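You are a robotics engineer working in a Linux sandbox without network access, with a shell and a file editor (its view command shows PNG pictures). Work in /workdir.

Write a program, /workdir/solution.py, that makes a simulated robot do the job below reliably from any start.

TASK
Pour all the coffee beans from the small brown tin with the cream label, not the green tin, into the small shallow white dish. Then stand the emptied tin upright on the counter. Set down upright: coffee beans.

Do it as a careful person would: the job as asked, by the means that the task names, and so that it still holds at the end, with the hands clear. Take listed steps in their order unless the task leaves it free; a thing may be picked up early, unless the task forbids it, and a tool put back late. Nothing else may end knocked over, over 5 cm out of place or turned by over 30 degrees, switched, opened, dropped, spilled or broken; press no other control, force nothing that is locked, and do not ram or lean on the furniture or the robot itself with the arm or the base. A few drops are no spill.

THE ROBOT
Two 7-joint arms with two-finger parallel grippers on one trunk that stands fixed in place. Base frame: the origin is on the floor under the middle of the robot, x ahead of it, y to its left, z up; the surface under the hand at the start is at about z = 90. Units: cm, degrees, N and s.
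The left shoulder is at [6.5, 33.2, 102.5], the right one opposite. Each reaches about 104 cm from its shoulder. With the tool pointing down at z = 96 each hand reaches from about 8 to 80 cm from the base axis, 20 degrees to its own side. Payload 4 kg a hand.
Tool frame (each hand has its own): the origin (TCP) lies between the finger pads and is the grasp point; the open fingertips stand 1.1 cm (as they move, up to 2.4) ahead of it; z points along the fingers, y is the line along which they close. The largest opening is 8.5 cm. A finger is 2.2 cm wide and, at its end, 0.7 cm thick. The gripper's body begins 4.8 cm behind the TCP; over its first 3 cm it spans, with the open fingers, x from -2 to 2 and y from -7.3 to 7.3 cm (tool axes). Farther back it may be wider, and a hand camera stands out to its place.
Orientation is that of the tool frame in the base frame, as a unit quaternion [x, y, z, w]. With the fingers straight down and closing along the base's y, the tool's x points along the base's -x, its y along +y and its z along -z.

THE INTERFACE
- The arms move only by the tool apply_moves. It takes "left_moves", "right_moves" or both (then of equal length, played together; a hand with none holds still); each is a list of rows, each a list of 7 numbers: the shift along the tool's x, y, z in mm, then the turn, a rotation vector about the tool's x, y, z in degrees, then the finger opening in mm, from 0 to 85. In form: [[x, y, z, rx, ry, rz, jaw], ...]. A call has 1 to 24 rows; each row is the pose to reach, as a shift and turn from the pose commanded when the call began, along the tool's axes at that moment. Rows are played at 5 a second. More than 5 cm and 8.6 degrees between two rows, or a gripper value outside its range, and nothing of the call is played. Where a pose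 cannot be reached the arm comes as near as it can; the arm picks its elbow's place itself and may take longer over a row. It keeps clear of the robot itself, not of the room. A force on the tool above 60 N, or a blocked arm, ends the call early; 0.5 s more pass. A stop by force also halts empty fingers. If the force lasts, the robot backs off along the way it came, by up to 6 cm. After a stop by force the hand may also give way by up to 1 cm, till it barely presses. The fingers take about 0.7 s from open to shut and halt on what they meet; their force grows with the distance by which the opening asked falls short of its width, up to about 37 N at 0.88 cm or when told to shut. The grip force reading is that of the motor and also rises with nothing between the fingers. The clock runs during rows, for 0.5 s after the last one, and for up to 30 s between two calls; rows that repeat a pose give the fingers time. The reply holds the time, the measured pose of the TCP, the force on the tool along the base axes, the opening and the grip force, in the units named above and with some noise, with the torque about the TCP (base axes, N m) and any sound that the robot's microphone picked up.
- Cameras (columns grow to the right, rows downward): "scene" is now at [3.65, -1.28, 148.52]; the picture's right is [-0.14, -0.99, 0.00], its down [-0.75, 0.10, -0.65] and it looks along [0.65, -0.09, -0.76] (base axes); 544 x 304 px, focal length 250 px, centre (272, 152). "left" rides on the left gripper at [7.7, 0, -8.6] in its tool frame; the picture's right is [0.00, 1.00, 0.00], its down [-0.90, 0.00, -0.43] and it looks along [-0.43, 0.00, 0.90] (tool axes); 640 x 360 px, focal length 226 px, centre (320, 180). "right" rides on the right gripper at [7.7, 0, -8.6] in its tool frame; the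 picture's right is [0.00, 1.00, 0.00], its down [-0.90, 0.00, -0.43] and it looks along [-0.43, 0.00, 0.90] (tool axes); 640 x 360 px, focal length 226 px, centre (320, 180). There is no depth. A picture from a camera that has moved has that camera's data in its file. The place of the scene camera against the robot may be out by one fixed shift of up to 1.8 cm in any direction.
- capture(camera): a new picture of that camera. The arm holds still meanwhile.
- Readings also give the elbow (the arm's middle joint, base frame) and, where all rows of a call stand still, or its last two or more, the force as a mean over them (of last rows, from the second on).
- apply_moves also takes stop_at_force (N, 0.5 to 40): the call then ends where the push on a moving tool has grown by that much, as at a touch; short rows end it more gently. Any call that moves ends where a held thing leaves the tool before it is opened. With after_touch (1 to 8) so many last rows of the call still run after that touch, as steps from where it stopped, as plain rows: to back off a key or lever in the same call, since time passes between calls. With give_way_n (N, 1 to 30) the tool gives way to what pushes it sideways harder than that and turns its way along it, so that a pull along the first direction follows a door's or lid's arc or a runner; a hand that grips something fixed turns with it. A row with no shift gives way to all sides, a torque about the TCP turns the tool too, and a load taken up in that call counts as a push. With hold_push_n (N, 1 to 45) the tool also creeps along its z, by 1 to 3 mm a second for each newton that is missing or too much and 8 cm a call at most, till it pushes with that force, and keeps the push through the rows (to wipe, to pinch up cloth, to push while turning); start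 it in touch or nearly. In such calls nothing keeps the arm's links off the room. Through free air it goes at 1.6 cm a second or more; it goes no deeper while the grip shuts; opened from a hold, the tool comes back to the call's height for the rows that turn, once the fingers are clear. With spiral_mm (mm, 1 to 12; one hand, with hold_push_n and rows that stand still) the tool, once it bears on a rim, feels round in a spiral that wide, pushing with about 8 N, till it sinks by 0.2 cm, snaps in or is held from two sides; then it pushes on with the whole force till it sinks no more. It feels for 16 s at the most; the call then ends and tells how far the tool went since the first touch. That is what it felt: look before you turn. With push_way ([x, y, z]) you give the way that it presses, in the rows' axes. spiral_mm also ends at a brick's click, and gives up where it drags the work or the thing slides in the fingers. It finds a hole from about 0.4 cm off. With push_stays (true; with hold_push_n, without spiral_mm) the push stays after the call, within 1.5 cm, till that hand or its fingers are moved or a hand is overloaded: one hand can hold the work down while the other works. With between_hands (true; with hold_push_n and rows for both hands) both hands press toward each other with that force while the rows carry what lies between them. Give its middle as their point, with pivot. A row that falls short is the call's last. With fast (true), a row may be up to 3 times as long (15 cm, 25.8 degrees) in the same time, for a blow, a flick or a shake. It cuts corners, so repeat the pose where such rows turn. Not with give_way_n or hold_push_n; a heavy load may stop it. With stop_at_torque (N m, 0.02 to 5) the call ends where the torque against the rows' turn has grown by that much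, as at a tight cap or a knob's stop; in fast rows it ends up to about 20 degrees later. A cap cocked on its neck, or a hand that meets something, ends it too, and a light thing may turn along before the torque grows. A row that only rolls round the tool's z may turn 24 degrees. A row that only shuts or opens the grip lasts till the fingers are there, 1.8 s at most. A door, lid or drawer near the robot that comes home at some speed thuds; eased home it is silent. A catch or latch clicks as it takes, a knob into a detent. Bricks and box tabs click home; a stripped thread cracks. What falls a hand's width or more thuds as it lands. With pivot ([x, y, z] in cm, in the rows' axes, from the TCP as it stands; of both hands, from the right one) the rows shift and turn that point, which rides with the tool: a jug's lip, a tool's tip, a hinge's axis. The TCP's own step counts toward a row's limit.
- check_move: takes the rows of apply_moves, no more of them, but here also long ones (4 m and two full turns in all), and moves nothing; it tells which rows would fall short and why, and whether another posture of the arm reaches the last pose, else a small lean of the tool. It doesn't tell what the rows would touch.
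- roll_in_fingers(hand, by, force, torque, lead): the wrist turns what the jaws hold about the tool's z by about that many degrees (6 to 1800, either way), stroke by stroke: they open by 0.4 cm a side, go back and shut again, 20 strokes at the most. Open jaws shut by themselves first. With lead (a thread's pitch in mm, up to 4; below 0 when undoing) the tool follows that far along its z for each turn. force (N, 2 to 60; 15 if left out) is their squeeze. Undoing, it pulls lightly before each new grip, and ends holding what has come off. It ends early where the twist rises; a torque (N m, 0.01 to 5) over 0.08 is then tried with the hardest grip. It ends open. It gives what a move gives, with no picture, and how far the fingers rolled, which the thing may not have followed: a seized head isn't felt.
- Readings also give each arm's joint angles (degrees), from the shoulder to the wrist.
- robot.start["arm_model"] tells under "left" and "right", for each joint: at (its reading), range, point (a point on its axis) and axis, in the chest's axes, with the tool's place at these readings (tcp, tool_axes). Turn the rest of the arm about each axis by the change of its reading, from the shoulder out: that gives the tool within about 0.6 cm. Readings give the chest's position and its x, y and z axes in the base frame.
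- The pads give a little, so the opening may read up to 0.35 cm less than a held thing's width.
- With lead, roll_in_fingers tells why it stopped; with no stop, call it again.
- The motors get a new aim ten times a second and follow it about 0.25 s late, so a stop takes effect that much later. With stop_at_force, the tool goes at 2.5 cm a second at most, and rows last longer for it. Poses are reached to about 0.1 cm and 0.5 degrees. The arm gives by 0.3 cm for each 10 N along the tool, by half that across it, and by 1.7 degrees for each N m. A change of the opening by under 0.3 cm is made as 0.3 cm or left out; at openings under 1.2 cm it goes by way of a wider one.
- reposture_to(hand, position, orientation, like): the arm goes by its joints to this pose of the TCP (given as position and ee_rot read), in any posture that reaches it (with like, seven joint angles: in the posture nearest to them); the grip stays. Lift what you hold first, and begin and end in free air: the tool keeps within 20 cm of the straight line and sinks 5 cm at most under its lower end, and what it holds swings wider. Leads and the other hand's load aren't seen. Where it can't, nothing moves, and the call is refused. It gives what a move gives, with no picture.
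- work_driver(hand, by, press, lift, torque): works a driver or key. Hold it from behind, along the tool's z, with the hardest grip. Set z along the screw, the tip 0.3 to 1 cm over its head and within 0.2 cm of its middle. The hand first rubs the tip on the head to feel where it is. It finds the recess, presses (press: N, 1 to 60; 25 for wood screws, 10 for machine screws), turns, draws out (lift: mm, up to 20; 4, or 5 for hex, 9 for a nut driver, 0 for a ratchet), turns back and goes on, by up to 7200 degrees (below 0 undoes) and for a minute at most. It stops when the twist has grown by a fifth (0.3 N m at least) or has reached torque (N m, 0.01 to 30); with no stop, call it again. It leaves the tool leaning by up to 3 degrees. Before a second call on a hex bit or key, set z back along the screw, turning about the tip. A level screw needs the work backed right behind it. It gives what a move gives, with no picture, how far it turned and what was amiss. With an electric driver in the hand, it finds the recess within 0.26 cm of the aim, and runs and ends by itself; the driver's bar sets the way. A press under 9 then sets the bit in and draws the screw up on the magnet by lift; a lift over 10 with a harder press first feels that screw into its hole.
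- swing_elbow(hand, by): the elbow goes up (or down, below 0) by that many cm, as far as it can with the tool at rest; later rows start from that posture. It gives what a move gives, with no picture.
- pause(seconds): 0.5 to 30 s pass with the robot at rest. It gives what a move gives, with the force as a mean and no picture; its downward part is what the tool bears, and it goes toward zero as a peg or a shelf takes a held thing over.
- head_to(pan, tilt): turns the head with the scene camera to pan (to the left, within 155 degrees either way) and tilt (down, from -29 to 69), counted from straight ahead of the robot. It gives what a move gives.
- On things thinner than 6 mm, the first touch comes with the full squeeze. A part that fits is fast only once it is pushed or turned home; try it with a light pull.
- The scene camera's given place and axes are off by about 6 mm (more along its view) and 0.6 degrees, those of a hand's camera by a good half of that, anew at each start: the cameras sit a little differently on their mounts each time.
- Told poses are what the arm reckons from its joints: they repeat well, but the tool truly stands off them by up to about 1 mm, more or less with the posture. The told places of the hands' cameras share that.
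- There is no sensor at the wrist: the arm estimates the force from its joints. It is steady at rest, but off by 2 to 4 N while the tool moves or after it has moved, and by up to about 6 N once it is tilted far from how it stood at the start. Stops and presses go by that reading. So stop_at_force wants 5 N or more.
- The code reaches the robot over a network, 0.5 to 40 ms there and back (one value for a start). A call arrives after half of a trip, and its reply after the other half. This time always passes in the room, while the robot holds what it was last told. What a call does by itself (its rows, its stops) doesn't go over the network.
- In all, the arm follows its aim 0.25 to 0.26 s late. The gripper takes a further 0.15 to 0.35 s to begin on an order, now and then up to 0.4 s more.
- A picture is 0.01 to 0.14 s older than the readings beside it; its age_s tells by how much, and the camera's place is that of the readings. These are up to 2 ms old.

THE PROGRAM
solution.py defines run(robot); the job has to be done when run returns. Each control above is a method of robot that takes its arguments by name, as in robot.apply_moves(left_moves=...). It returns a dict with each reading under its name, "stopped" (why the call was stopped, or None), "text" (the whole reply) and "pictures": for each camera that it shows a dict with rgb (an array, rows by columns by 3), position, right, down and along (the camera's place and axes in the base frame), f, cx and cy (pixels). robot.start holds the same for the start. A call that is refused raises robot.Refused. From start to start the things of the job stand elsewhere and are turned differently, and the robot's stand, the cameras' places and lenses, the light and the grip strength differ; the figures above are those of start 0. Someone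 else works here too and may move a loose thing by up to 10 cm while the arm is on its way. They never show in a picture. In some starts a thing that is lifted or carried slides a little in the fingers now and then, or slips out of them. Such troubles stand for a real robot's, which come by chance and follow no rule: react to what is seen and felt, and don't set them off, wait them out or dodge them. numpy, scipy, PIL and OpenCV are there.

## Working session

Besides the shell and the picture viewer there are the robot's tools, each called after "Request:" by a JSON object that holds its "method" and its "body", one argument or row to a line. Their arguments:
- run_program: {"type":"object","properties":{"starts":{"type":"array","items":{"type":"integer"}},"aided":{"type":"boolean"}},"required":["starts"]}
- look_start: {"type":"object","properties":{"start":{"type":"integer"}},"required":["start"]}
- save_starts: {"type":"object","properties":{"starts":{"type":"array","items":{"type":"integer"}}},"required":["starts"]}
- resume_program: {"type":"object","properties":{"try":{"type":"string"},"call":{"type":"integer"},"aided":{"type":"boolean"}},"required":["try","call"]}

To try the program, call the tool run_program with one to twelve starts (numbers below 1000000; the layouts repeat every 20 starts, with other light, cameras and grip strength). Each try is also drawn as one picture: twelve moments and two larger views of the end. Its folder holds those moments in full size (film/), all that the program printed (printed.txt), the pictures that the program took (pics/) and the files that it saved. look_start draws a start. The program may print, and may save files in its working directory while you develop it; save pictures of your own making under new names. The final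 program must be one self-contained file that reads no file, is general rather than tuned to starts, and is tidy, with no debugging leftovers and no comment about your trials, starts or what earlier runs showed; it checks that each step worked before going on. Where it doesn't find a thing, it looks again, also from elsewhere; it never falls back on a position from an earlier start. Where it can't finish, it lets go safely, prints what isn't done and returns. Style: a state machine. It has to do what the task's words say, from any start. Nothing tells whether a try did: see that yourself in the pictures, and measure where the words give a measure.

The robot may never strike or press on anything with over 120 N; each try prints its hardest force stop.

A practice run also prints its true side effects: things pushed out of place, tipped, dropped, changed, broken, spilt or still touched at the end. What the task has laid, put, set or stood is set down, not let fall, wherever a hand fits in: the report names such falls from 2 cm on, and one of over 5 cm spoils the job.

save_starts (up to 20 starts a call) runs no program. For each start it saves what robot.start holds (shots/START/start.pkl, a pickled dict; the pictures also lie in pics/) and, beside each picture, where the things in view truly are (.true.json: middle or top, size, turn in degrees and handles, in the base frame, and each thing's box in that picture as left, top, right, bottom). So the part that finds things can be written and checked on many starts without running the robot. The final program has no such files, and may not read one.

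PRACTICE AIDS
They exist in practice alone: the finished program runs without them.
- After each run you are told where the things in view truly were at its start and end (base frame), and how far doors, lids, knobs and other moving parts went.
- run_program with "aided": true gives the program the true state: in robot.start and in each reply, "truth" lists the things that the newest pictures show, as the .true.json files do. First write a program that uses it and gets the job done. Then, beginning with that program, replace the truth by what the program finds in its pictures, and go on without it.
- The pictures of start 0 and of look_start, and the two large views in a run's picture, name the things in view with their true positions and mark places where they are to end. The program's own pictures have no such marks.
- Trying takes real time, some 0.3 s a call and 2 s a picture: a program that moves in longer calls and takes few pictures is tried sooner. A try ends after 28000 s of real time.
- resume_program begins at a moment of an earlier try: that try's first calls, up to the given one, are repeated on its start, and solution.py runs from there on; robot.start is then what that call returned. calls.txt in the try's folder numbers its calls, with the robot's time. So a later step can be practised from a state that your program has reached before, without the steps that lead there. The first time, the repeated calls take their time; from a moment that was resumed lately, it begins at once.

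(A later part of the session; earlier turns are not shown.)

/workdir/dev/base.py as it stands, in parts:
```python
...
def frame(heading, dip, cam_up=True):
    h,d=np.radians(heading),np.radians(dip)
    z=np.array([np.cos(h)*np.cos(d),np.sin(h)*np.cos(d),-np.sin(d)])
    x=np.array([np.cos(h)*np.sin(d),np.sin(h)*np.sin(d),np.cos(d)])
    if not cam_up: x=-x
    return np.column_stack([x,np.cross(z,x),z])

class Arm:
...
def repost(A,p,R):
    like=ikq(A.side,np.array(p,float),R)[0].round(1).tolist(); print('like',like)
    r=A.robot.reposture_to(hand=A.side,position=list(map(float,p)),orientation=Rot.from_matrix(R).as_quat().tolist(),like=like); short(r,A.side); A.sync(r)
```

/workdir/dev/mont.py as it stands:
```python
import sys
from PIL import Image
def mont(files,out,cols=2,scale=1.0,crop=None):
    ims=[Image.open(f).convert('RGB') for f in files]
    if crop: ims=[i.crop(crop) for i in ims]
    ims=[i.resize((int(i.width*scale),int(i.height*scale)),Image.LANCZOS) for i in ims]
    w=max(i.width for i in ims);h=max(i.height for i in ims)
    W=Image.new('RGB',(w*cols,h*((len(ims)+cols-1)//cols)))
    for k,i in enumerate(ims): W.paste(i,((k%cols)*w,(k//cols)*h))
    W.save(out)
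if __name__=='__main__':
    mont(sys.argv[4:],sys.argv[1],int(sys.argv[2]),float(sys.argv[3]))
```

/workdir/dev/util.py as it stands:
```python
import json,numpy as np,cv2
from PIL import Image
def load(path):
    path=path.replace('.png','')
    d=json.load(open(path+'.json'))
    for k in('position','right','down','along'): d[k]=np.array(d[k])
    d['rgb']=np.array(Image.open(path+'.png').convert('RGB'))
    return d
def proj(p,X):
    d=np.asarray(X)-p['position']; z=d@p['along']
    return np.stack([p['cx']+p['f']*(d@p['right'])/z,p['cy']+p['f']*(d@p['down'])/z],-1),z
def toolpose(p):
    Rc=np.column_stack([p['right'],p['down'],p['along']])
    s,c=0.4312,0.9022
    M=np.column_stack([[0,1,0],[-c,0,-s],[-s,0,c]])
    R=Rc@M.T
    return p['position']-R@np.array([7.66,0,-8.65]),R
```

View /workdir/pics/a.png

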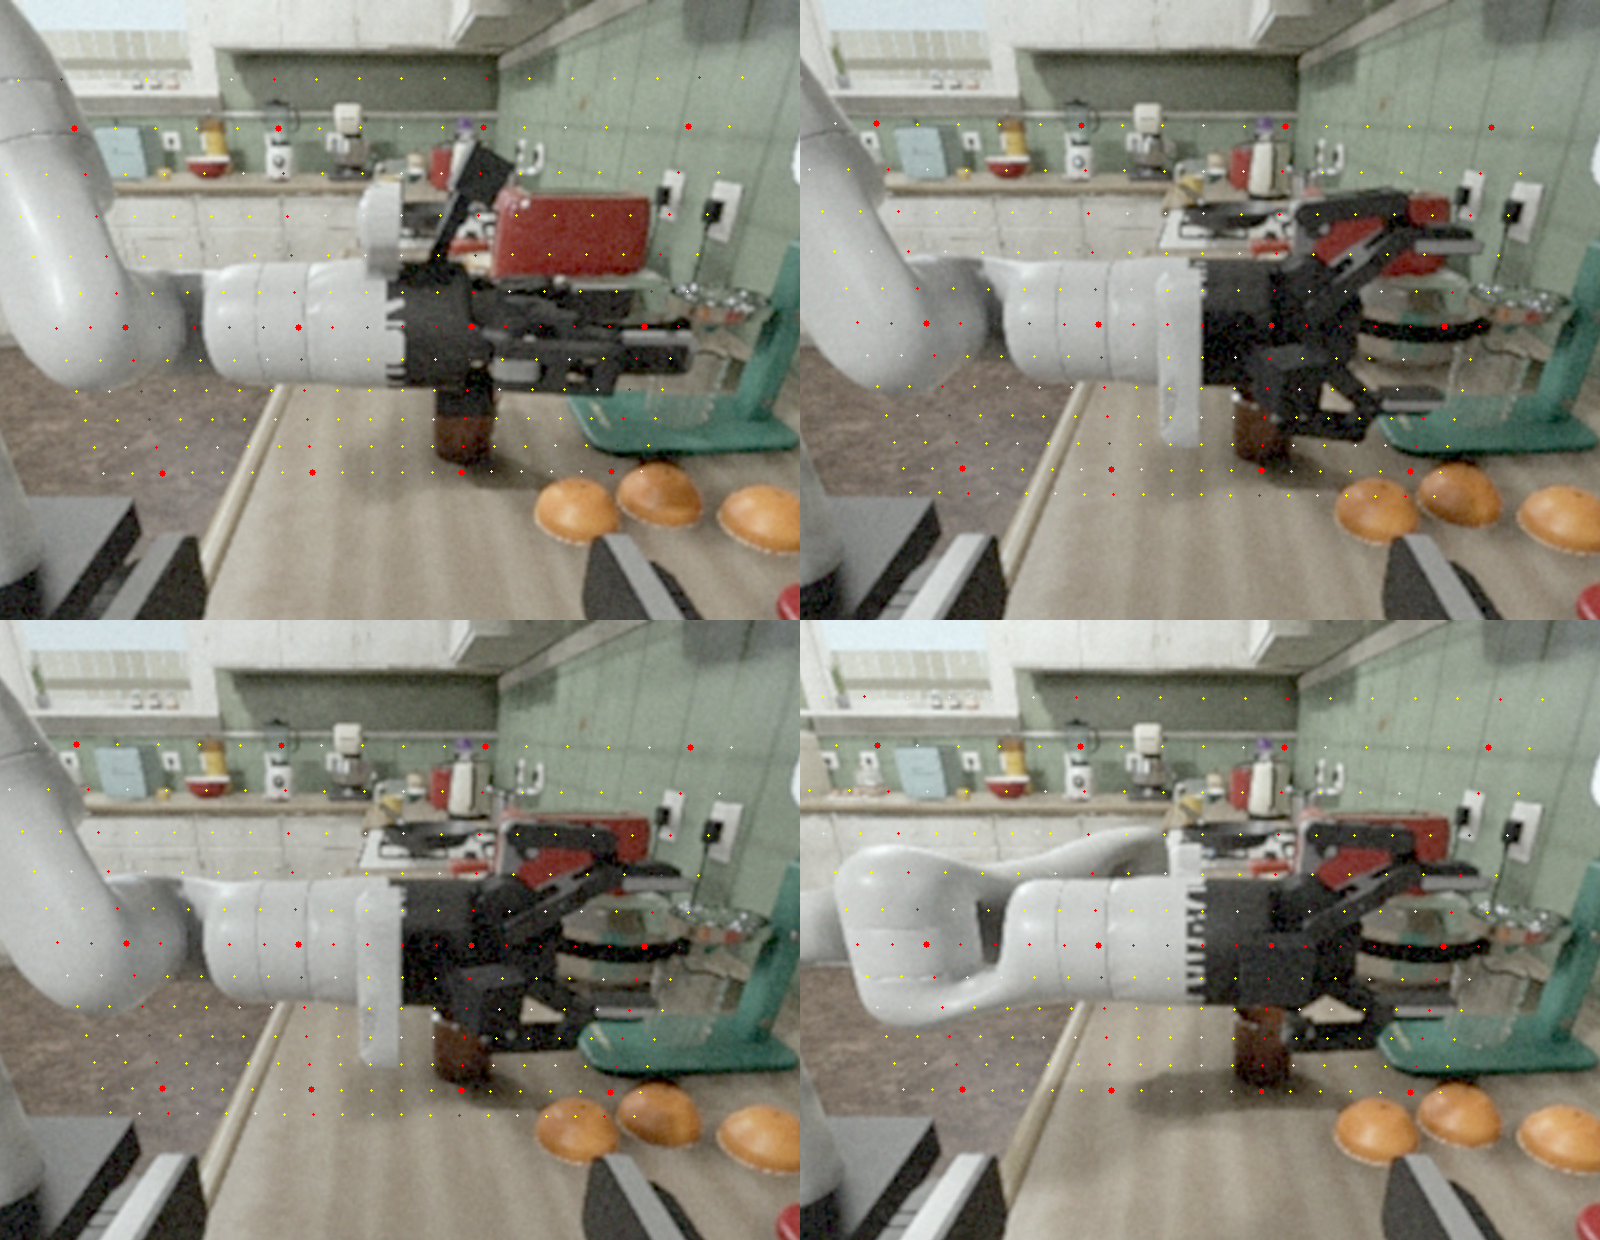

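```bash
cd /workdir/dev; cat > feat.py <<'E'
from util import *
import sys
def feats(p):
    f=cv2.GaussianBlur(p['rgb'].astype(np.float32),(0,0),1.0)+4
    L=np.log(f); F=np.dstack([L.mean(2),L[...,0]-L[...,1],L[...,2]-L[...,1]])
    g=np.array([[x,y,90] for x in np.arange(44,62,1.) for y in np.arange(-35,60,1.)])
    uv,z=proj(p,g); h,w=F.shape[:2]
    ok=(z>1)&(uv[:,0]>0)&(uv[:,0]<w-1)&(uv[:,1]>0)&(uv[:,1]<h-1)
    s=F[uv[ok,1].astype(int),uv[ok,0].astype(int)]
    s=s[s[:,0]>np.log(45)]
    ref=np.median(s,0)
    return F-ref,ref
if __name__=='__main__':
    rows=[]
    for s,c in [(8,'scene'),(8,'right'),(14,'left'),(7,'left'),(15,'scene')]:
        p=load(f'../shots/{s}/pics/000_{c}')
        F,ref=feats(p); print(s,c,ref)
        v=[p['rgb']]+[cv2.applyColorMap(np.clip(F[...,k]*g+128,0,255).astype('uint8'),cv2.COLORMAP_JET)[...,::-1] for k,g in((0,100),(1,400),(2,400))]
        rows.append(np.hstack([cv2.resize(a,(480,270)) for a in v]))
    Image.fromarray(np.vstack(rows)).save('../pics/a.png')
    for s in range(20):
        print(s,[feats(load(f'../shots/{s}/pics/000_{c}'))[1].round(2).tolist() for c in('scene','left','right')])
E
python3 feat.py | sed 's/0000[0-9]*//g; s/9999[0-9]*//g' | cut -c1-200
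```

```text
8 scene [ 4.6278253   0.15656757 -0.19625604]
8 right [ 4.862973    0.15157509 -0.19548559]
14 left [ 4.5929513   0.12437963 -0.18418074]
7 left [ 4.5581565   0.1418066  -0.18295097]
15 scene [ 4.6136727   0.22720146 -0.28375912]
0 [[4.63, 0.14, -0.18], [4.80, 0.10, -0.15], [4.61, 0.09, -0.18]]
1 [[4.55, 0.1, -0.15], [4.69, 0.07, -0.15], [4.57, 0.00, -0.11]]
2 [[4.44, 0.1, -0.18], [4.6, 0.11, -0.18], [4.5, 0.05, -0.15]]
3 [[4.69, 0.10, -0.15], [4.73, 0.12, -0.2], [4.61, 0.07, -0.15]]
4 [[4.48, 0.17, -0.28], [4.57, 0.17, -0.25], [4.67, 0.21, -0.3]]
5 [[4.51, 0.12, -0.15], [4.84, 0.11, -0.14], [4.73, 0.12, -0.11]]
6 [[4.63, 0.15, -0.15], [4.71, 0.10, -0.11], [4.69, 0.17, -0.15]]
7 [[4.61, 0.01, -0.12], [4.55, 0.14, -0.18], [4.61, 0.15, -0.21]]
8 [[4.63, 0.15, -0.2], [4.84, 0.17, -0.20], [4.86, 0.15, -0.2]]
9 [[4.73, 0.14, -0.20], [4.73, 0.15, -0.20], [4.76, 0.14, -0.20]]
10 [[4.48, 0.15, -0.23], [4.61, 0.15, -0.20], [4.42, 0.11, -0.20]]
11 [[4.6, 0.09, -0.14], [4.88, 0.12, -0.15], [4.76, 0.10, -0.14]]
12 [[4.76, 0.15, -0.20], [4.65, 0.12, -0.20], [4.8, 0.11, -0.2]]
13 [[4.53, 0.15, -0.23], [4.76, 0.15, -0.21], [4.5, 0.12, -0.21]]
14 [[4.61, 0.10, -0.18], [4.59, 0.11, -0.18], [4.53, 0.11, -0.18]]
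15 [[4.61, 0.23, -0.28], [4.57, 0.2, -0.27], [4.67, 0.20, -0.28]]
16 [[4.65, 0.15, -0.18], [4.73, 0.12, -0.15], [4.71, 0.15, -0.18]]
17 [[4.57, 0.14, -0.18], [4.51, 0.15, -0.18], [4.67, 0.14, -0.18]]
18 [[4.38, 0.15, -0.23], [4.55, 0.10, -0.2], [4.63, 0.15, -0.21]]
19 [[4.92, 0.12, -0.20], [4.94, 0.12, -0.18], [4.78, 0.15, -0.21]]
```

View /workdir/pics/a.png

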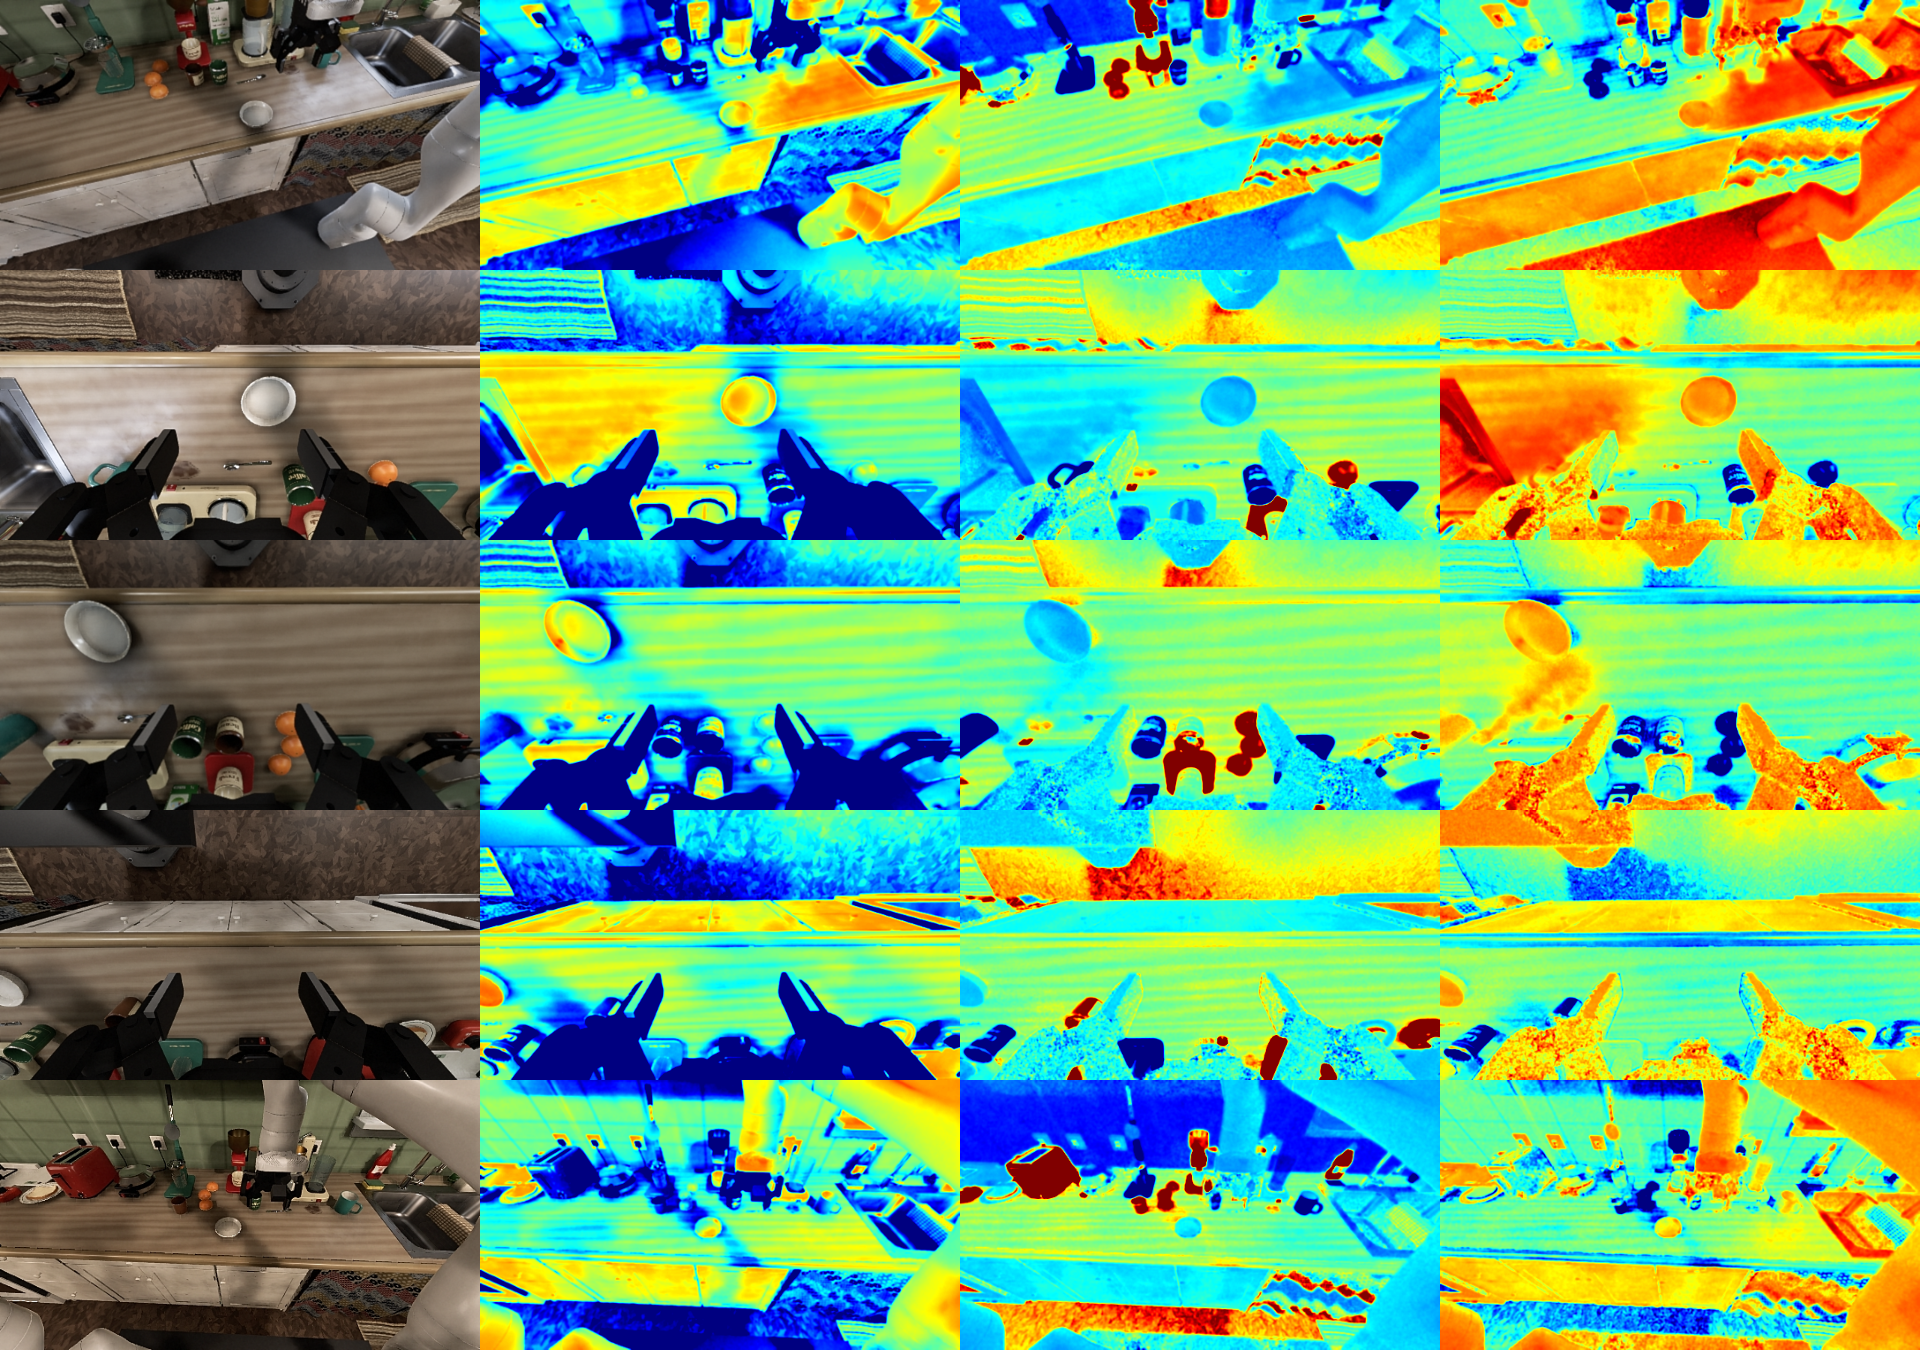

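```bash
cd /workdir; cat dev/base.py > solution.py; cat >> solution.py <<'E'
import json
def run(robot):
    L=Arm(robot,'left'); R=Arm(robot,'right')
    for A in sorted((L,R),key=lambda a:abs(a.p[1])):
        s=1 if A is L else -1
        repost(A,[40,24*s,121],frame(-10*s,55))
    out=[]
    for c in('left','right'):
        r=robot.capture(camera=c); out.append({k:v for k,v in r.items() if k not in('pictures','text')})
    json.dump(out,open('survey.json','w'))
E
```

```text
(no output)
```

Request:
{"method": "run_program", "body": {
  "starts": [0,1,2,3,4,5,6,7,8,9,10,11],
  "aided": true
}}

```text
start 0: the program ran to its end; ended at 17 s after 4 calls; force stops 0; side effects: none; picture: runs/007_start0/film.png
truly, at the start (base frame, cm): coffee bean cup middle [60.4, 32.8, 93.5], turned 156.0 degrees; butter dish middle [50.1, 1.4, 91.2], turned 177.0 degrees; main counter top [72.5, 50.0, 90.0], turned 180.0 degrees; ground coffee tin middle [70.0, -4.0, 94.0], turned -90.0 degrees; teaspoon middle [67.0, -17.0, 90.4], turned -176.0 degrees; coffee filter basket middle [82.8, -23.0, 112.7], turned -90.0 degrees; coffee mill crank middle [89.0, -1.5, 111.1], turned to 0.0 degrees (shut 0.0, open 360.0); orange half middle [69.5, 21.5, 91.7], turned 180.0 degrees; coffee carafe middle [80.6, -23.0, 100.0], turned 180.0 degrees
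truly, at the end (base frame, cm): coffee bean cup middle [60.4, 32.8, 93.5], turned 156.0 degrees; butter dish middle [50.1, 1.4, 91.2], turned 177.0 degrees; main counter top [72.5, 50.0, 90.0], turned 180.0 degrees; teaspoon middle [67.0, -17.0, 90.4], turned -176.0 degrees; orange half middle [69.5, 21.5, 91.7], turned 180.0 degrees; coffee filter basket middle [82.8, -23.0, 112.7], turned -90.0 degrees
truly, parts that move: coffee mill crank turns from 0 (shut) to 360 (open) degrees: 0 at the start, 0 to 0 on the way, 0 at the end
like [19.7, -18.9, -0.0, 101.5, 6.2, 62.9, -10.8]
8.4 [40.02, -24.04, 121.03] [-0.2, 1.9, 0.9] 8.53 0.1 [17.5, -18.9, -0.8, 101.5, 5.0, 62.7, -9.2] None []
like [19.7, -18.9, -0.0, 101.5, 6.2, 62.9, -10.8]
17.2 [40.01, 24.03, 121.04] [1.0, -0.3, -0.7] 8.53 0.0 [19.5, -18.8, 0.3, 101.3, 5.9, 63.1, -10.2] None []

start 1: the program ran to its end; ended at 17 s after 4 calls; force stops 0; side effects: none; picture: runs/007_start1/film.png
truly, at the start (base frame, cm): coffee bean cup middle [50.8, 18.5, 93.5], turned 144.0 degrees; butter dish middle [47.3, -5.5, 91.2], turned 68.0 degrees; main counter top [67.5, 50.0, 90.0], turned 180.0 degrees; teaspoon middle [62.0, -17.0, 90.4], turned -176.0 degrees; ground coffee tin middle [65.0, -4.0, 94.0], turned -90.0 degrees; orange half middle [64.5, 21.5, 91.7], turned 180.0 degrees; coffee filter basket middle [77.8, -23.0, 112.7], turned -90.0 degrees
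truly, at the end (base frame, cm): coffee bean cup middle [50.8, 18.5, 93.5], turned 144.0 degrees; butter dish middle [47.3, -5.5, 91.2], turned 68.0 degrees; main counter top [67.5, 50.0, 90.0], turned 180.0 degrees; teaspoon middle [62.0, -17.0, 90.4], turned -176.0 degrees; orange half middle [64.5, 21.5, 91.7], turned 180.0 degrees; coffee filter basket middle [77.8, -23.0, 112.7], turned -90.0 degrees; coffee maker shower arm middle [81.1, -25.9, 120.3], turned to 0.0 degrees (shut 0.0, open 80.0); ground coffee tin middle [65.0, -4.0, 94.0], turned -90.0 degrees; coffee carafe middle [75.6, -23.0, 100.0], turned 180.0 degrees; coffee maker switch middle [69.2, -39.0, 92.0], turned to -8.0 degrees (shut -8.0, open 8.0); orange half middle [72.6, 23.8, 91.7], turned 180.0 degrees; coffee mug middle [63.1, -51.2, 94.8], turned -140.0 degrees
truly, parts that move: coffee maker shower arm turns from 0 (shut) to 80 (open) degrees: 0 at the start, 0 to 0 on the way, 0 at the end; coffee maker switch turns from -8 (shut) to 8 (open) degrees: -8 at the start, -8 to -8 on the way, -8 at the end
like [19.7, -18.9, -0.0, 101.5, 6.2, 62.9, -10.8]
8.6 [39.99, -24.01, 121.02] [-2.0, 0.8, 0.0] 8.52 0.1 [17.2, -19.0, -1.0, 101.5, 4.9, 62.7, -9.4] None []
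like [19.7, -18.9, -0.0, 101.5, 6.2, 62.9, -10.8]
17.3 [39.99, 24.0, 121.02] [0.4, -2.0, -0.4] 8.52 0.0 [17.3, -18.9, -1.2, 101.4, 5.0, 62.9, -9.1] None []

start 2: the program ran to its end; ended at 17 s after 4 calls; force stops 0; side effects: none; picture: runs/007_start2/film.png
truly, at the start (base frame, cm): coffee bean cup middle [65.6, 2.5, 93.5], turned -143.0 degrees; butter dish middle [46.7, 1.8, 91.2], turned -13.0 degrees; main counter top [72.5, 45.0, 90.0], turned 180.0 degrees; ground coffee tin middle [70.0, -9.0, 94.0], turned -90.0 degrees; orange half middle [69.5, 16.5, 91.7], turned 180.0 degrees; teaspoon middle [67.0, -22.0, 90.4], turned -176.0 degrees
truly, at the end (base frame, cm): coffee bean cup middle [65.6, 2.5, 93.5], turned -143.0 degrees; butter dish middle [46.7, 1.8, 91.2], turned -13.0 degrees; main counter top [72.5, 45.0, 90.0], turned 180.0 degrees; teaspoon middle [67.0, -22.0, 90.4], turned -176.0 degrees; orange half middle [69.5, 16.5, 91.7], turned 180.0 degrees; ground coffee tin middle [70.0, -9.0, 94.0], turned -90.0 degrees; coffee filter basket middle [82.8, -28.0, 112.7], turned -90.0 degrees
like [19.7, -18.9, -0.0, 101.5, 6.2, 62.9, -10.8]
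8.5 [39.96, -24.0, 121.0] [3.5, -2.0, -2.1] 8.52 0.0 [18.3, -18.8, -0.6, 101.2, 5.5, 63.2, -9.9] None []
like [19.7, -18.9, -0.0, 101.5, 6.2, 62.9, -10.8]
16.9 [40.05, 23.96, 121.04] [-1.6, -0.1, -0.1] 8.52 0.0 [18.0, -18.7, -0.8, 101.1, 5.4, 63.2, -9.5] None []

start 3: the program ran to its end; ended at 18 s after 4 calls; force stops 0; side effects: none; picture: runs/007_start3/film.png
truly, at the start (base frame, cm): coffee bean cup middle [58.7, 19.3, 93.5], turned -102.0 degrees; butter dish middle [48.7, -7.2, 91.2], turned -50.0 degrees; main counter top [72.5, 45.0, 90.0], turned -180.0 degrees; orange half middle [69.5, 16.5, 91.7], turned -180.0 degrees; teaspoon middle [67.0, -22.0, 90.4], turned -176.0 degrees; ground coffee tin middle [70.0, -9.0, 94.0], turned -90.0 degrees
truly, at the end (base frame, cm): coffee bean cup middle [58.7, 19.3, 93.5], turned -102.0 degrees; butter dish middle [48.7, -7.2, 91.2], turned -50.0 degrees; main counter top [72.5, 45.0, 90.0], turned -180.0 degrees; teaspoon middle [67.0, -22.0, 90.4], turned -176.0 degrees; orange half middle [69.5, 16.5, 91.7], turned -180.0 degrees; ground coffee tin middle [70.0, -9.0, 94.0], turned -90.0 degrees; coffee filter basket middle [82.8, -28.0, 112.7], turned -90.0 degrees
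like [19.7, -18.9, -0.0, 101.5, 6.2, 62.9, -10.8]
8.7 [39.98, -24.01, 121.01] [0.3, -0.5, -0.4] 8.51 0.0 [17.5, -19.1, -0.8, 101.7, 5.0, 62.5, -9.2] None []
like [19.7, -18.9, -0.0, 101.5, 6.2, 62.9, -10.8]
17.9 [40.0, 24.02, 121.05] [-0.9, 1.0, -1.5] 8.51 0.0 [17.5, -18.9, -0.8, 101.3, 4.9, 63.0, -9.1] None []

start 4: the program ran to its end; ended at 17 s after 4 calls; force stops 0; side effects: none; picture: runs/007_start4/film.png
truly, at the start (base frame, cm): coffee bean cup middle [53.0, 24.6, 93.5], turned 109.0 degrees; butter dish middle [47.9, -18.0, 91.2], turned -99.0 degrees; main counter top [72.5, 50.0, 90.0], turned 180.0 degrees; ground coffee tin middle [70.0, -4.0, 94.0], turned -90.0 degrees; orange half middle [69.5, 21.5, 91.7], turned 180.0 degrees
truly, at the end (base frame, cm): coffee bean cup middle [53.0, 24.6, 93.5], turned 109.0 degrees; butter dish middle [47.9, -18.0, 91.2], turned -99.0 degrees; main counter top [72.5, 50.0, 90.0], turned 180.0 degrees; teaspoon middle [67.0, -17.0, 90.4], turned -176.0 degrees; orange half middle [69.5, 21.5, 91.7], turned 180.0 degrees; coffee filter basket middle [82.8, -23.0, 112.7], turned -90.0 degrees
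like [19.7, -18.9, -0.0, 101.5, 6.2, 62.9, -10.8]
8.3 [40.01, 24.02, 121.0] [1.7, -1.6, 1.5] 8.53 0.2 [17.5, -18.9, -0.7, 101.4, 4.8, 62.9, -9.0] None []
like [19.7, -18.9, -0.0, 101.5, 6.2, 62.9, -10.8]
17.0 [40.03, -23.99, 121.05] [0.3, -1.5, 0.7] 8.53 0.1 [17.7, -18.8, -0.9, 101.3, 5.1, 63.0, -9.4] None []

start 5: the program ran to its end; ended at 17 s after 4 calls; force stops 0; side effects: none; picture: runs/007_start5/film.png
truly, at the start (base frame, cm): coffee bean cup middle [55.1, 14.1, 93.5], turned 63.0 degrees; butter dish middle [46.8, -24.0, 91.2], turned 3.0 degrees; main counter top [72.5, 45.0, 90.0], turned 180.0 degrees; orange half middle [69.5, 16.5, 91.7], turned 180.0 degrees; ground coffee tin middle [70.0, -9.0, 94.0], turned -90.0 degrees
truly, at the end (base frame, cm): coffee bean cup middle [55.1, 14.1, 93.5], turned 63.0 degrees; butter dish middle [46.8, -24.0, 91.2], turned 3.0 degrees; main counter top [72.5, 45.0, 90.0], turned 180.0 degrees; teaspoon middle [67.0, -22.0, 90.4], turned -176.0 degrees; orange half middle [69.5, 16.5, 91.7], turned 180.0 degrees; ground coffee tin middle [70.0, -9.0, 94.0], turned -90.0 degrees; coffee filter basket middle [82.8, -28.0, 112.7], turned -90.0 degrees
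like [19.7, -18.9, -0.0, 101.5, 6.2, 62.9, -10.8]
8.3 [40.0, 23.98, 121.01] [1.7, 0.2, 0.3] 8.52 0.0 [17.3, -18.7, -1.1, 101.2, 5.0, 63.2, -9.2] None []
like [19.7, -18.9, -0.0, 101.5, 6.2, 62.9, -10.8]
16.8 [40.01, -24.02, 121.01] [-0.3, 3.0, 1.0] 8.52 0.0 [19.4, -18.9, 0.2, 101.4, 5.9, 62.9, -10.1] None []

start 6: the program ran to its end; ended at 17 s after 4 calls; force stops 0; side effects: none; picture: runs/007_start6/film.png
truly, at the start (base frame, cm): coffee bean cup middle [40.6, 8.8, 93.5], turned 11.0 degrees; butter dish middle [49.8, -22.6, 91.2], turned -72.0 degrees; main counter top [67.5, 45.0, 90.0], turned 180.0 degrees; orange half middle [64.5, 16.5, 91.7], turned 180.0 degrees; ground coffee tin middle [65.0, -9.0, 94.0], turned -90.0 degrees
truly, at the end (base frame, cm): coffee bean cup middle [40.6, 8.8, 93.5], turned 11.0 degrees; butter dish middle [49.8, -22.6, 91.2], turned -72.0 degrees; main counter top [67.5, 45.0, 90.0], turned 180.0 degrees; teaspoon middle [62.0, -22.0, 90.4], turned -176.0 degrees; coffee filter basket middle [77.8, -28.0, 112.7], turned -90.0 degrees; orange half middle [64.5, 16.5, 91.7], turned 180.0 degrees; ground coffee tin middle [65.0, -9.0, 94.0], turned -90.0 degrees; coffee maker shower arm middle [81.1, -30.9, 120.3], turned to 0.0 degrees (shut 0.0, open 80.0); coffee carafe middle [75.6, -28.0, 100.0], turned 180.0 degrees; orange half middle [72.6, 18.8, 91.7], turned 180.0 degrees
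truly, parts that move: coffee maker shower arm turns from 0 (shut) to 80 (open) degrees: 0 at the start, 0 to 0 on the way, 0 at the end
like [19.7, -18.9, -0.0, 101.5, 6.2, 62.9, -10.8]
8.3 [40.02, 23.97, 121.0] [-1.9, -0.6, 0.2] 8.51 0.1 [18.3, -18.9, -0.6, 101.5, 5.5, 62.8, -9.6] None []
like [19.7, -18.9, -0.0, 101.5, 6.2, 62.9, -10.8]
16.8 [40.0, -24.01, 120.96] [1.0, -0.4, -1.7] 8.51 0.1 [19.2, -18.8, 0.1, 101.4, 5.8, 63.0, -10.0] None []

start 7: the program ran to its end; ended at 15 s after 4 calls; force stops 0; side effects: none; picture: runs/007_start7/film.png
truly, at the start (base frame, cm): coffee bean cup middle [58.8, 27.5, 93.5], turned 136.0 degrees; butter dish middle [51.3, -5.4, 91.2], turned 130.0 degrees; main counter top [72.5, 50.0, 90.0], turned 180.0 degrees; teaspoon middle [67.0, -17.0, 90.4], turned -176.0 degrees; ground coffee tin middle [70.0, -4.0, 94.0], turned -90.0 degrees
truly, at the end (base frame, cm): coffee bean cup middle [58.8, 27.5, 93.5], turned 136.0 degrees; butter dish middle [51.3, -5.4, 91.2], turned 130.0 degrees; main counter top [72.5, 50.0, 90.0], turned 180.0 degrees; teaspoon middle [67.0, -17.0, 90.4], turned -176.0 degrees; orange half middle [69.5, 21.5, 91.7], turned 180.0 degrees; coffee filter basket middle [82.8, -23.0, 112.7], turned -90.0 degrees
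like [19.7, -18.9, -0.0, 101.5, 6.2, 62.9, -10.8]
8.6 [40.01, -23.98, 120.96] [-0.7, 1.8, -2.2] 8.52 0.0 [18.5, -18.7, -0.4, 101.3, 5.5, 63.1, -9.8] None []
like [19.7, -18.9, -0.0, 101.5, 6.2, 62.9, -10.8]
15.2 [40.0, 24.03, 121.04] [-0.1, 0.4, -1.0] 8.52 0.0 [19.6, -18.9, 0.5, 101.4, 5.7, 62.9, -10.2] None []

start 8: the program ran to its end; ended at 16 s after 4 calls; force stops 0; side effects: none; picture: runs/007_start8/film.png
truly, at the start (base frame, cm): coffee bean cup middle [71.8, 1.0, 93.5], turned -18.0 degrees; butter dish middle [47.2, -18.0, 91.2], turned -84.0 degrees; main counter top [72.5, 45.0, 90.0], turned -180.0 degrees; waffle iron switch middle [72.0, 61.5, 92.8], turned to -8.0 degrees (shut -8.0, open 8.0); teaspoon middle [67.0, -22.0, 90.4], turned -176.0 degrees; waffle iron lid middle [83.7, 59.0, 98.9], turned to -0.0 degrees (shut 0.0, open 100.0); ground coffee tin middle [70.0, -9.0, 94.0], turned -90.0 degrees; coffee filter basket middle [82.8, -28.0, 112.7], turned -90.0 degrees; waffle iron middle [83.9, 59.0, 94.3], turned -90.0 degrees
truly, at the end (base frame, cm): coffee bean cup middle [71.8, 1.0, 93.5], turned -18.0 degrees; butter dish middle [47.2, -18.0, 91.2], turned -84.0 degrees; main counter top [72.5, 45.0, 90.0], turned -180.0 degrees; teaspoon middle [67.0, -22.0, 90.4], turned -176.0 degrees; orange half middle [69.5, 16.5, 91.7], turned -180.0 degrees; ground coffee tin middle [70.0, -9.0, 94.0], turned -90.0 degrees; coffee filter basket middle [82.8, -28.0, 112.7], turned -90.0 degrees
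truly, parts that move: waffle iron switch turns from -8 (shut) to 8 (open) degrees: -8 at the start, -8 to -8 on the way, -8 at the end; waffle iron lid turns from 0 (shut) to 100 (open) degrees: -0 at the start, -0 to -0 on the way, -0 at the end
like [19.7, -18.9, -0.0, 101.5, 6.2, 62.9, -10.8]
8.5 [39.95, -24.02, 121.02] [-2.7, -0.3, -3.6] 8.5 0.1 [17.7, -18.9, -0.9, 101.4, 5.2, 62.9, -9.3] None []
like [19.7, -18.9, -0.0, 101.5, 6.2, 62.9, -10.8]
15.7 [39.97, 24.0, 121.04] [-0.7, -0.8, -0.4] 8.5 0.1 [19.7, -19.0, 0.3, 101.5, 6.1, 62.9, -10.7] None []

start 9: the program ran to its end; ended at 17 s after 4 calls; force stops 0; side effects: none; picture: runs/007_start9/film.png
truly, at the start (base frame, cm): coffee bean cup middle [65.2, -3.6, 93.5], turned -45.0 degrees; butter dish middle [44.9, 1.0, 91.2], turned 59.0 degrees; main counter top [72.5, 40.0, 90.0], turned 180.0 degrees; orange half middle [69.5, 11.5, 91.7], turned 180.0 degrees; ground coffee tin middle [70.0, -14.0, 94.0], turned -90.0 degrees; teaspoon middle [67.0, -27.0, 90.4], turned -176.0 degrees
truly, at the end (base frame, cm): coffee bean cup middle [65.2, -3.6, 93.5], turned -45.0 degrees; butter dish middle [44.9, 1.0, 91.2], turned 59.0 degrees; main counter top [72.5, 40.0, 90.0], turned 180.0 degrees; teaspoon middle [67.0, -27.0, 90.4], turned -176.0 degrees; ground coffee tin middle [70.0, -14.0, 94.0], turned -90.0 degrees; orange half middle [69.5, 11.5, 91.7], turned 180.0 degrees; coffee filter basket middle [82.8, -33.0, 112.7], turned -90.0 degrees
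like [19.7, -18.9, -0.0, 101.5, 6.2, 62.9, -10.8]
8.5 [39.99, 23.99, 121.0] [1.0, -1.1, 0.1] 8.53 0.1 [17.3, -18.9, -1.1, 101.4, 4.9, 62.9, -9.1] None []
like [19.7, -18.9, -0.0, 101.5, 6.2, 62.9, -10.8]
17.1 [40.03, -24.0, 120.98] [0.5, 1.6, -0.7] 8.53 0.1 [17.3, -18.9, -1.0, 101.5, 4.9, 62.7, -9.4] None []

start 10: the program ran to its end; ended at 18 s after 4 calls; force stops 0; side effects: none; picture: runs/007_start10/film.png
truly, at the start (base frame, cm): coffee bean cup middle [73.7, 1.4, 93.5], turned -42.0 degrees; butter dish middle [58.5, 5.8, 91.2], turned 133.0 degrees; main counter top [77.5, 45.0, 90.0], turned 180.0 degrees; orange half middle [74.5, 16.5, 91.7], turned 180.0 degrees
truly, at the end (base frame, cm): coffee bean cup middle [73.7, 1.4, 93.5], turned -42.0 degrees; butter dish middle [58.5, 5.8, 91.2], turned 133.0 degrees; main counter top [77.5, 45.0, 90.0], turned 180.0 degrees; teaspoon middle [72.0, -22.0, 90.4], turned -176.0 degrees
like [19.7, -18.9, -0.0, 101.5, 6.2, 62.9, -10.8]
8.6 [40.07, -23.97, 121.0] [-1.9, 0.0, -0.1] 8.53 0.0 [18.7, -18.6, -0.4, 101.2, 5.7, 63.2, -9.9] None []
like [19.7, -18.9, -0.0, 101.5, 6.2, 62.9, -10.8]
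18.0 [40.0, 23.97, 121.02] [-1.1, -0.3, -0.6] 8.53 0.0 [18.9, -19.0, -0.3, 101.6, 6.0, 62.7, -10.4] None []

start 11: the program ran to its end; ended at 17 s after 4 calls; force stops 0; side effects: none; picture: runs/007_start11/film.png
truly, at the start (base frame, cm): coffee bean cup middle [67.6, 9.8, 93.5], turned 106.0 degrees; butter dish middle [51.1, 23.3, 91.2], turned 46.0 degrees; main counter top [72.5, 50.0, 90.0], turned 180.0 degrees; ground coffee tin middle [70.0, -4.0, 94.0], turned -90.0 degrees; teaspoon middle [67.0, -17.0, 90.4], turned -176.0 degrees; orange half middle [69.5, 21.5, 91.7], turned 180.0 degrees; coffee filter basket middle [82.8, -23.0, 112.7], turned -90.0 degrees
truly, at the end (base frame, cm): coffee bean cup middle [67.6, 9.8, 93.5], turned 106.0 degrees; butter dish middle [51.1, 23.3, 91.2], turned 46.0 degrees; main counter top [72.5, 50.0, 90.0], turned 180.0 degrees; teaspoon middle [67.0, -17.0, 90.4], turned -176.0 degrees; orange half middle [69.5, 21.5, 91.7], turned 180.0 degrees; coffee filter basket middle [82.8, -23.0, 112.7], turned -90.0 degrees
like [19.7, -18.9, -0.0, 101.5, 6.2, 62.9, -10.8]
8.2 [39.96, -24.0, 121.03] [-0.3, -0.1, -0.3] 8.52 0.1 [18.7, -19.0, -0.1, 101.5, 5.3, 62.8, -9.6] None []
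like [19.7, -18.9, -0.0, 101.5, 6.2, 62.9, -10.8]
16.7 [39.96, 24.02, 121.01] [-1.2, 0.7, -2.6] 8.52 0.0 [18.9, -19.0, -0.1, 101.5, 5.6, 62.8, -9.9] None []
```

```bash
cd /workdir; ls runs/007_start0 runs/007_start0/pics | tr '\n' ' '; python3 - <<'E'
import glob,sys
sys.path.insert(0,'dev')
from mont import mont
fs=[]
for s in (6,8,10):
    fs+=[sorted(glob.glob(f'runs/007_start{s}/pics/*_{c}.png'))[-1] for c in('left','right')]
mont(fs,'pics/a.png',2,1)
E
```

```text
runs/007_start0: calls.txt film film.png pics printed.txt solution.py survey.json  runs/007_start0/pics: 000_left.json 000_left.png 000_right.json 000_right.png 000_scene.json 000_scene.png 005_left.json 005_left.png 006_right.json 006_right.png 
```

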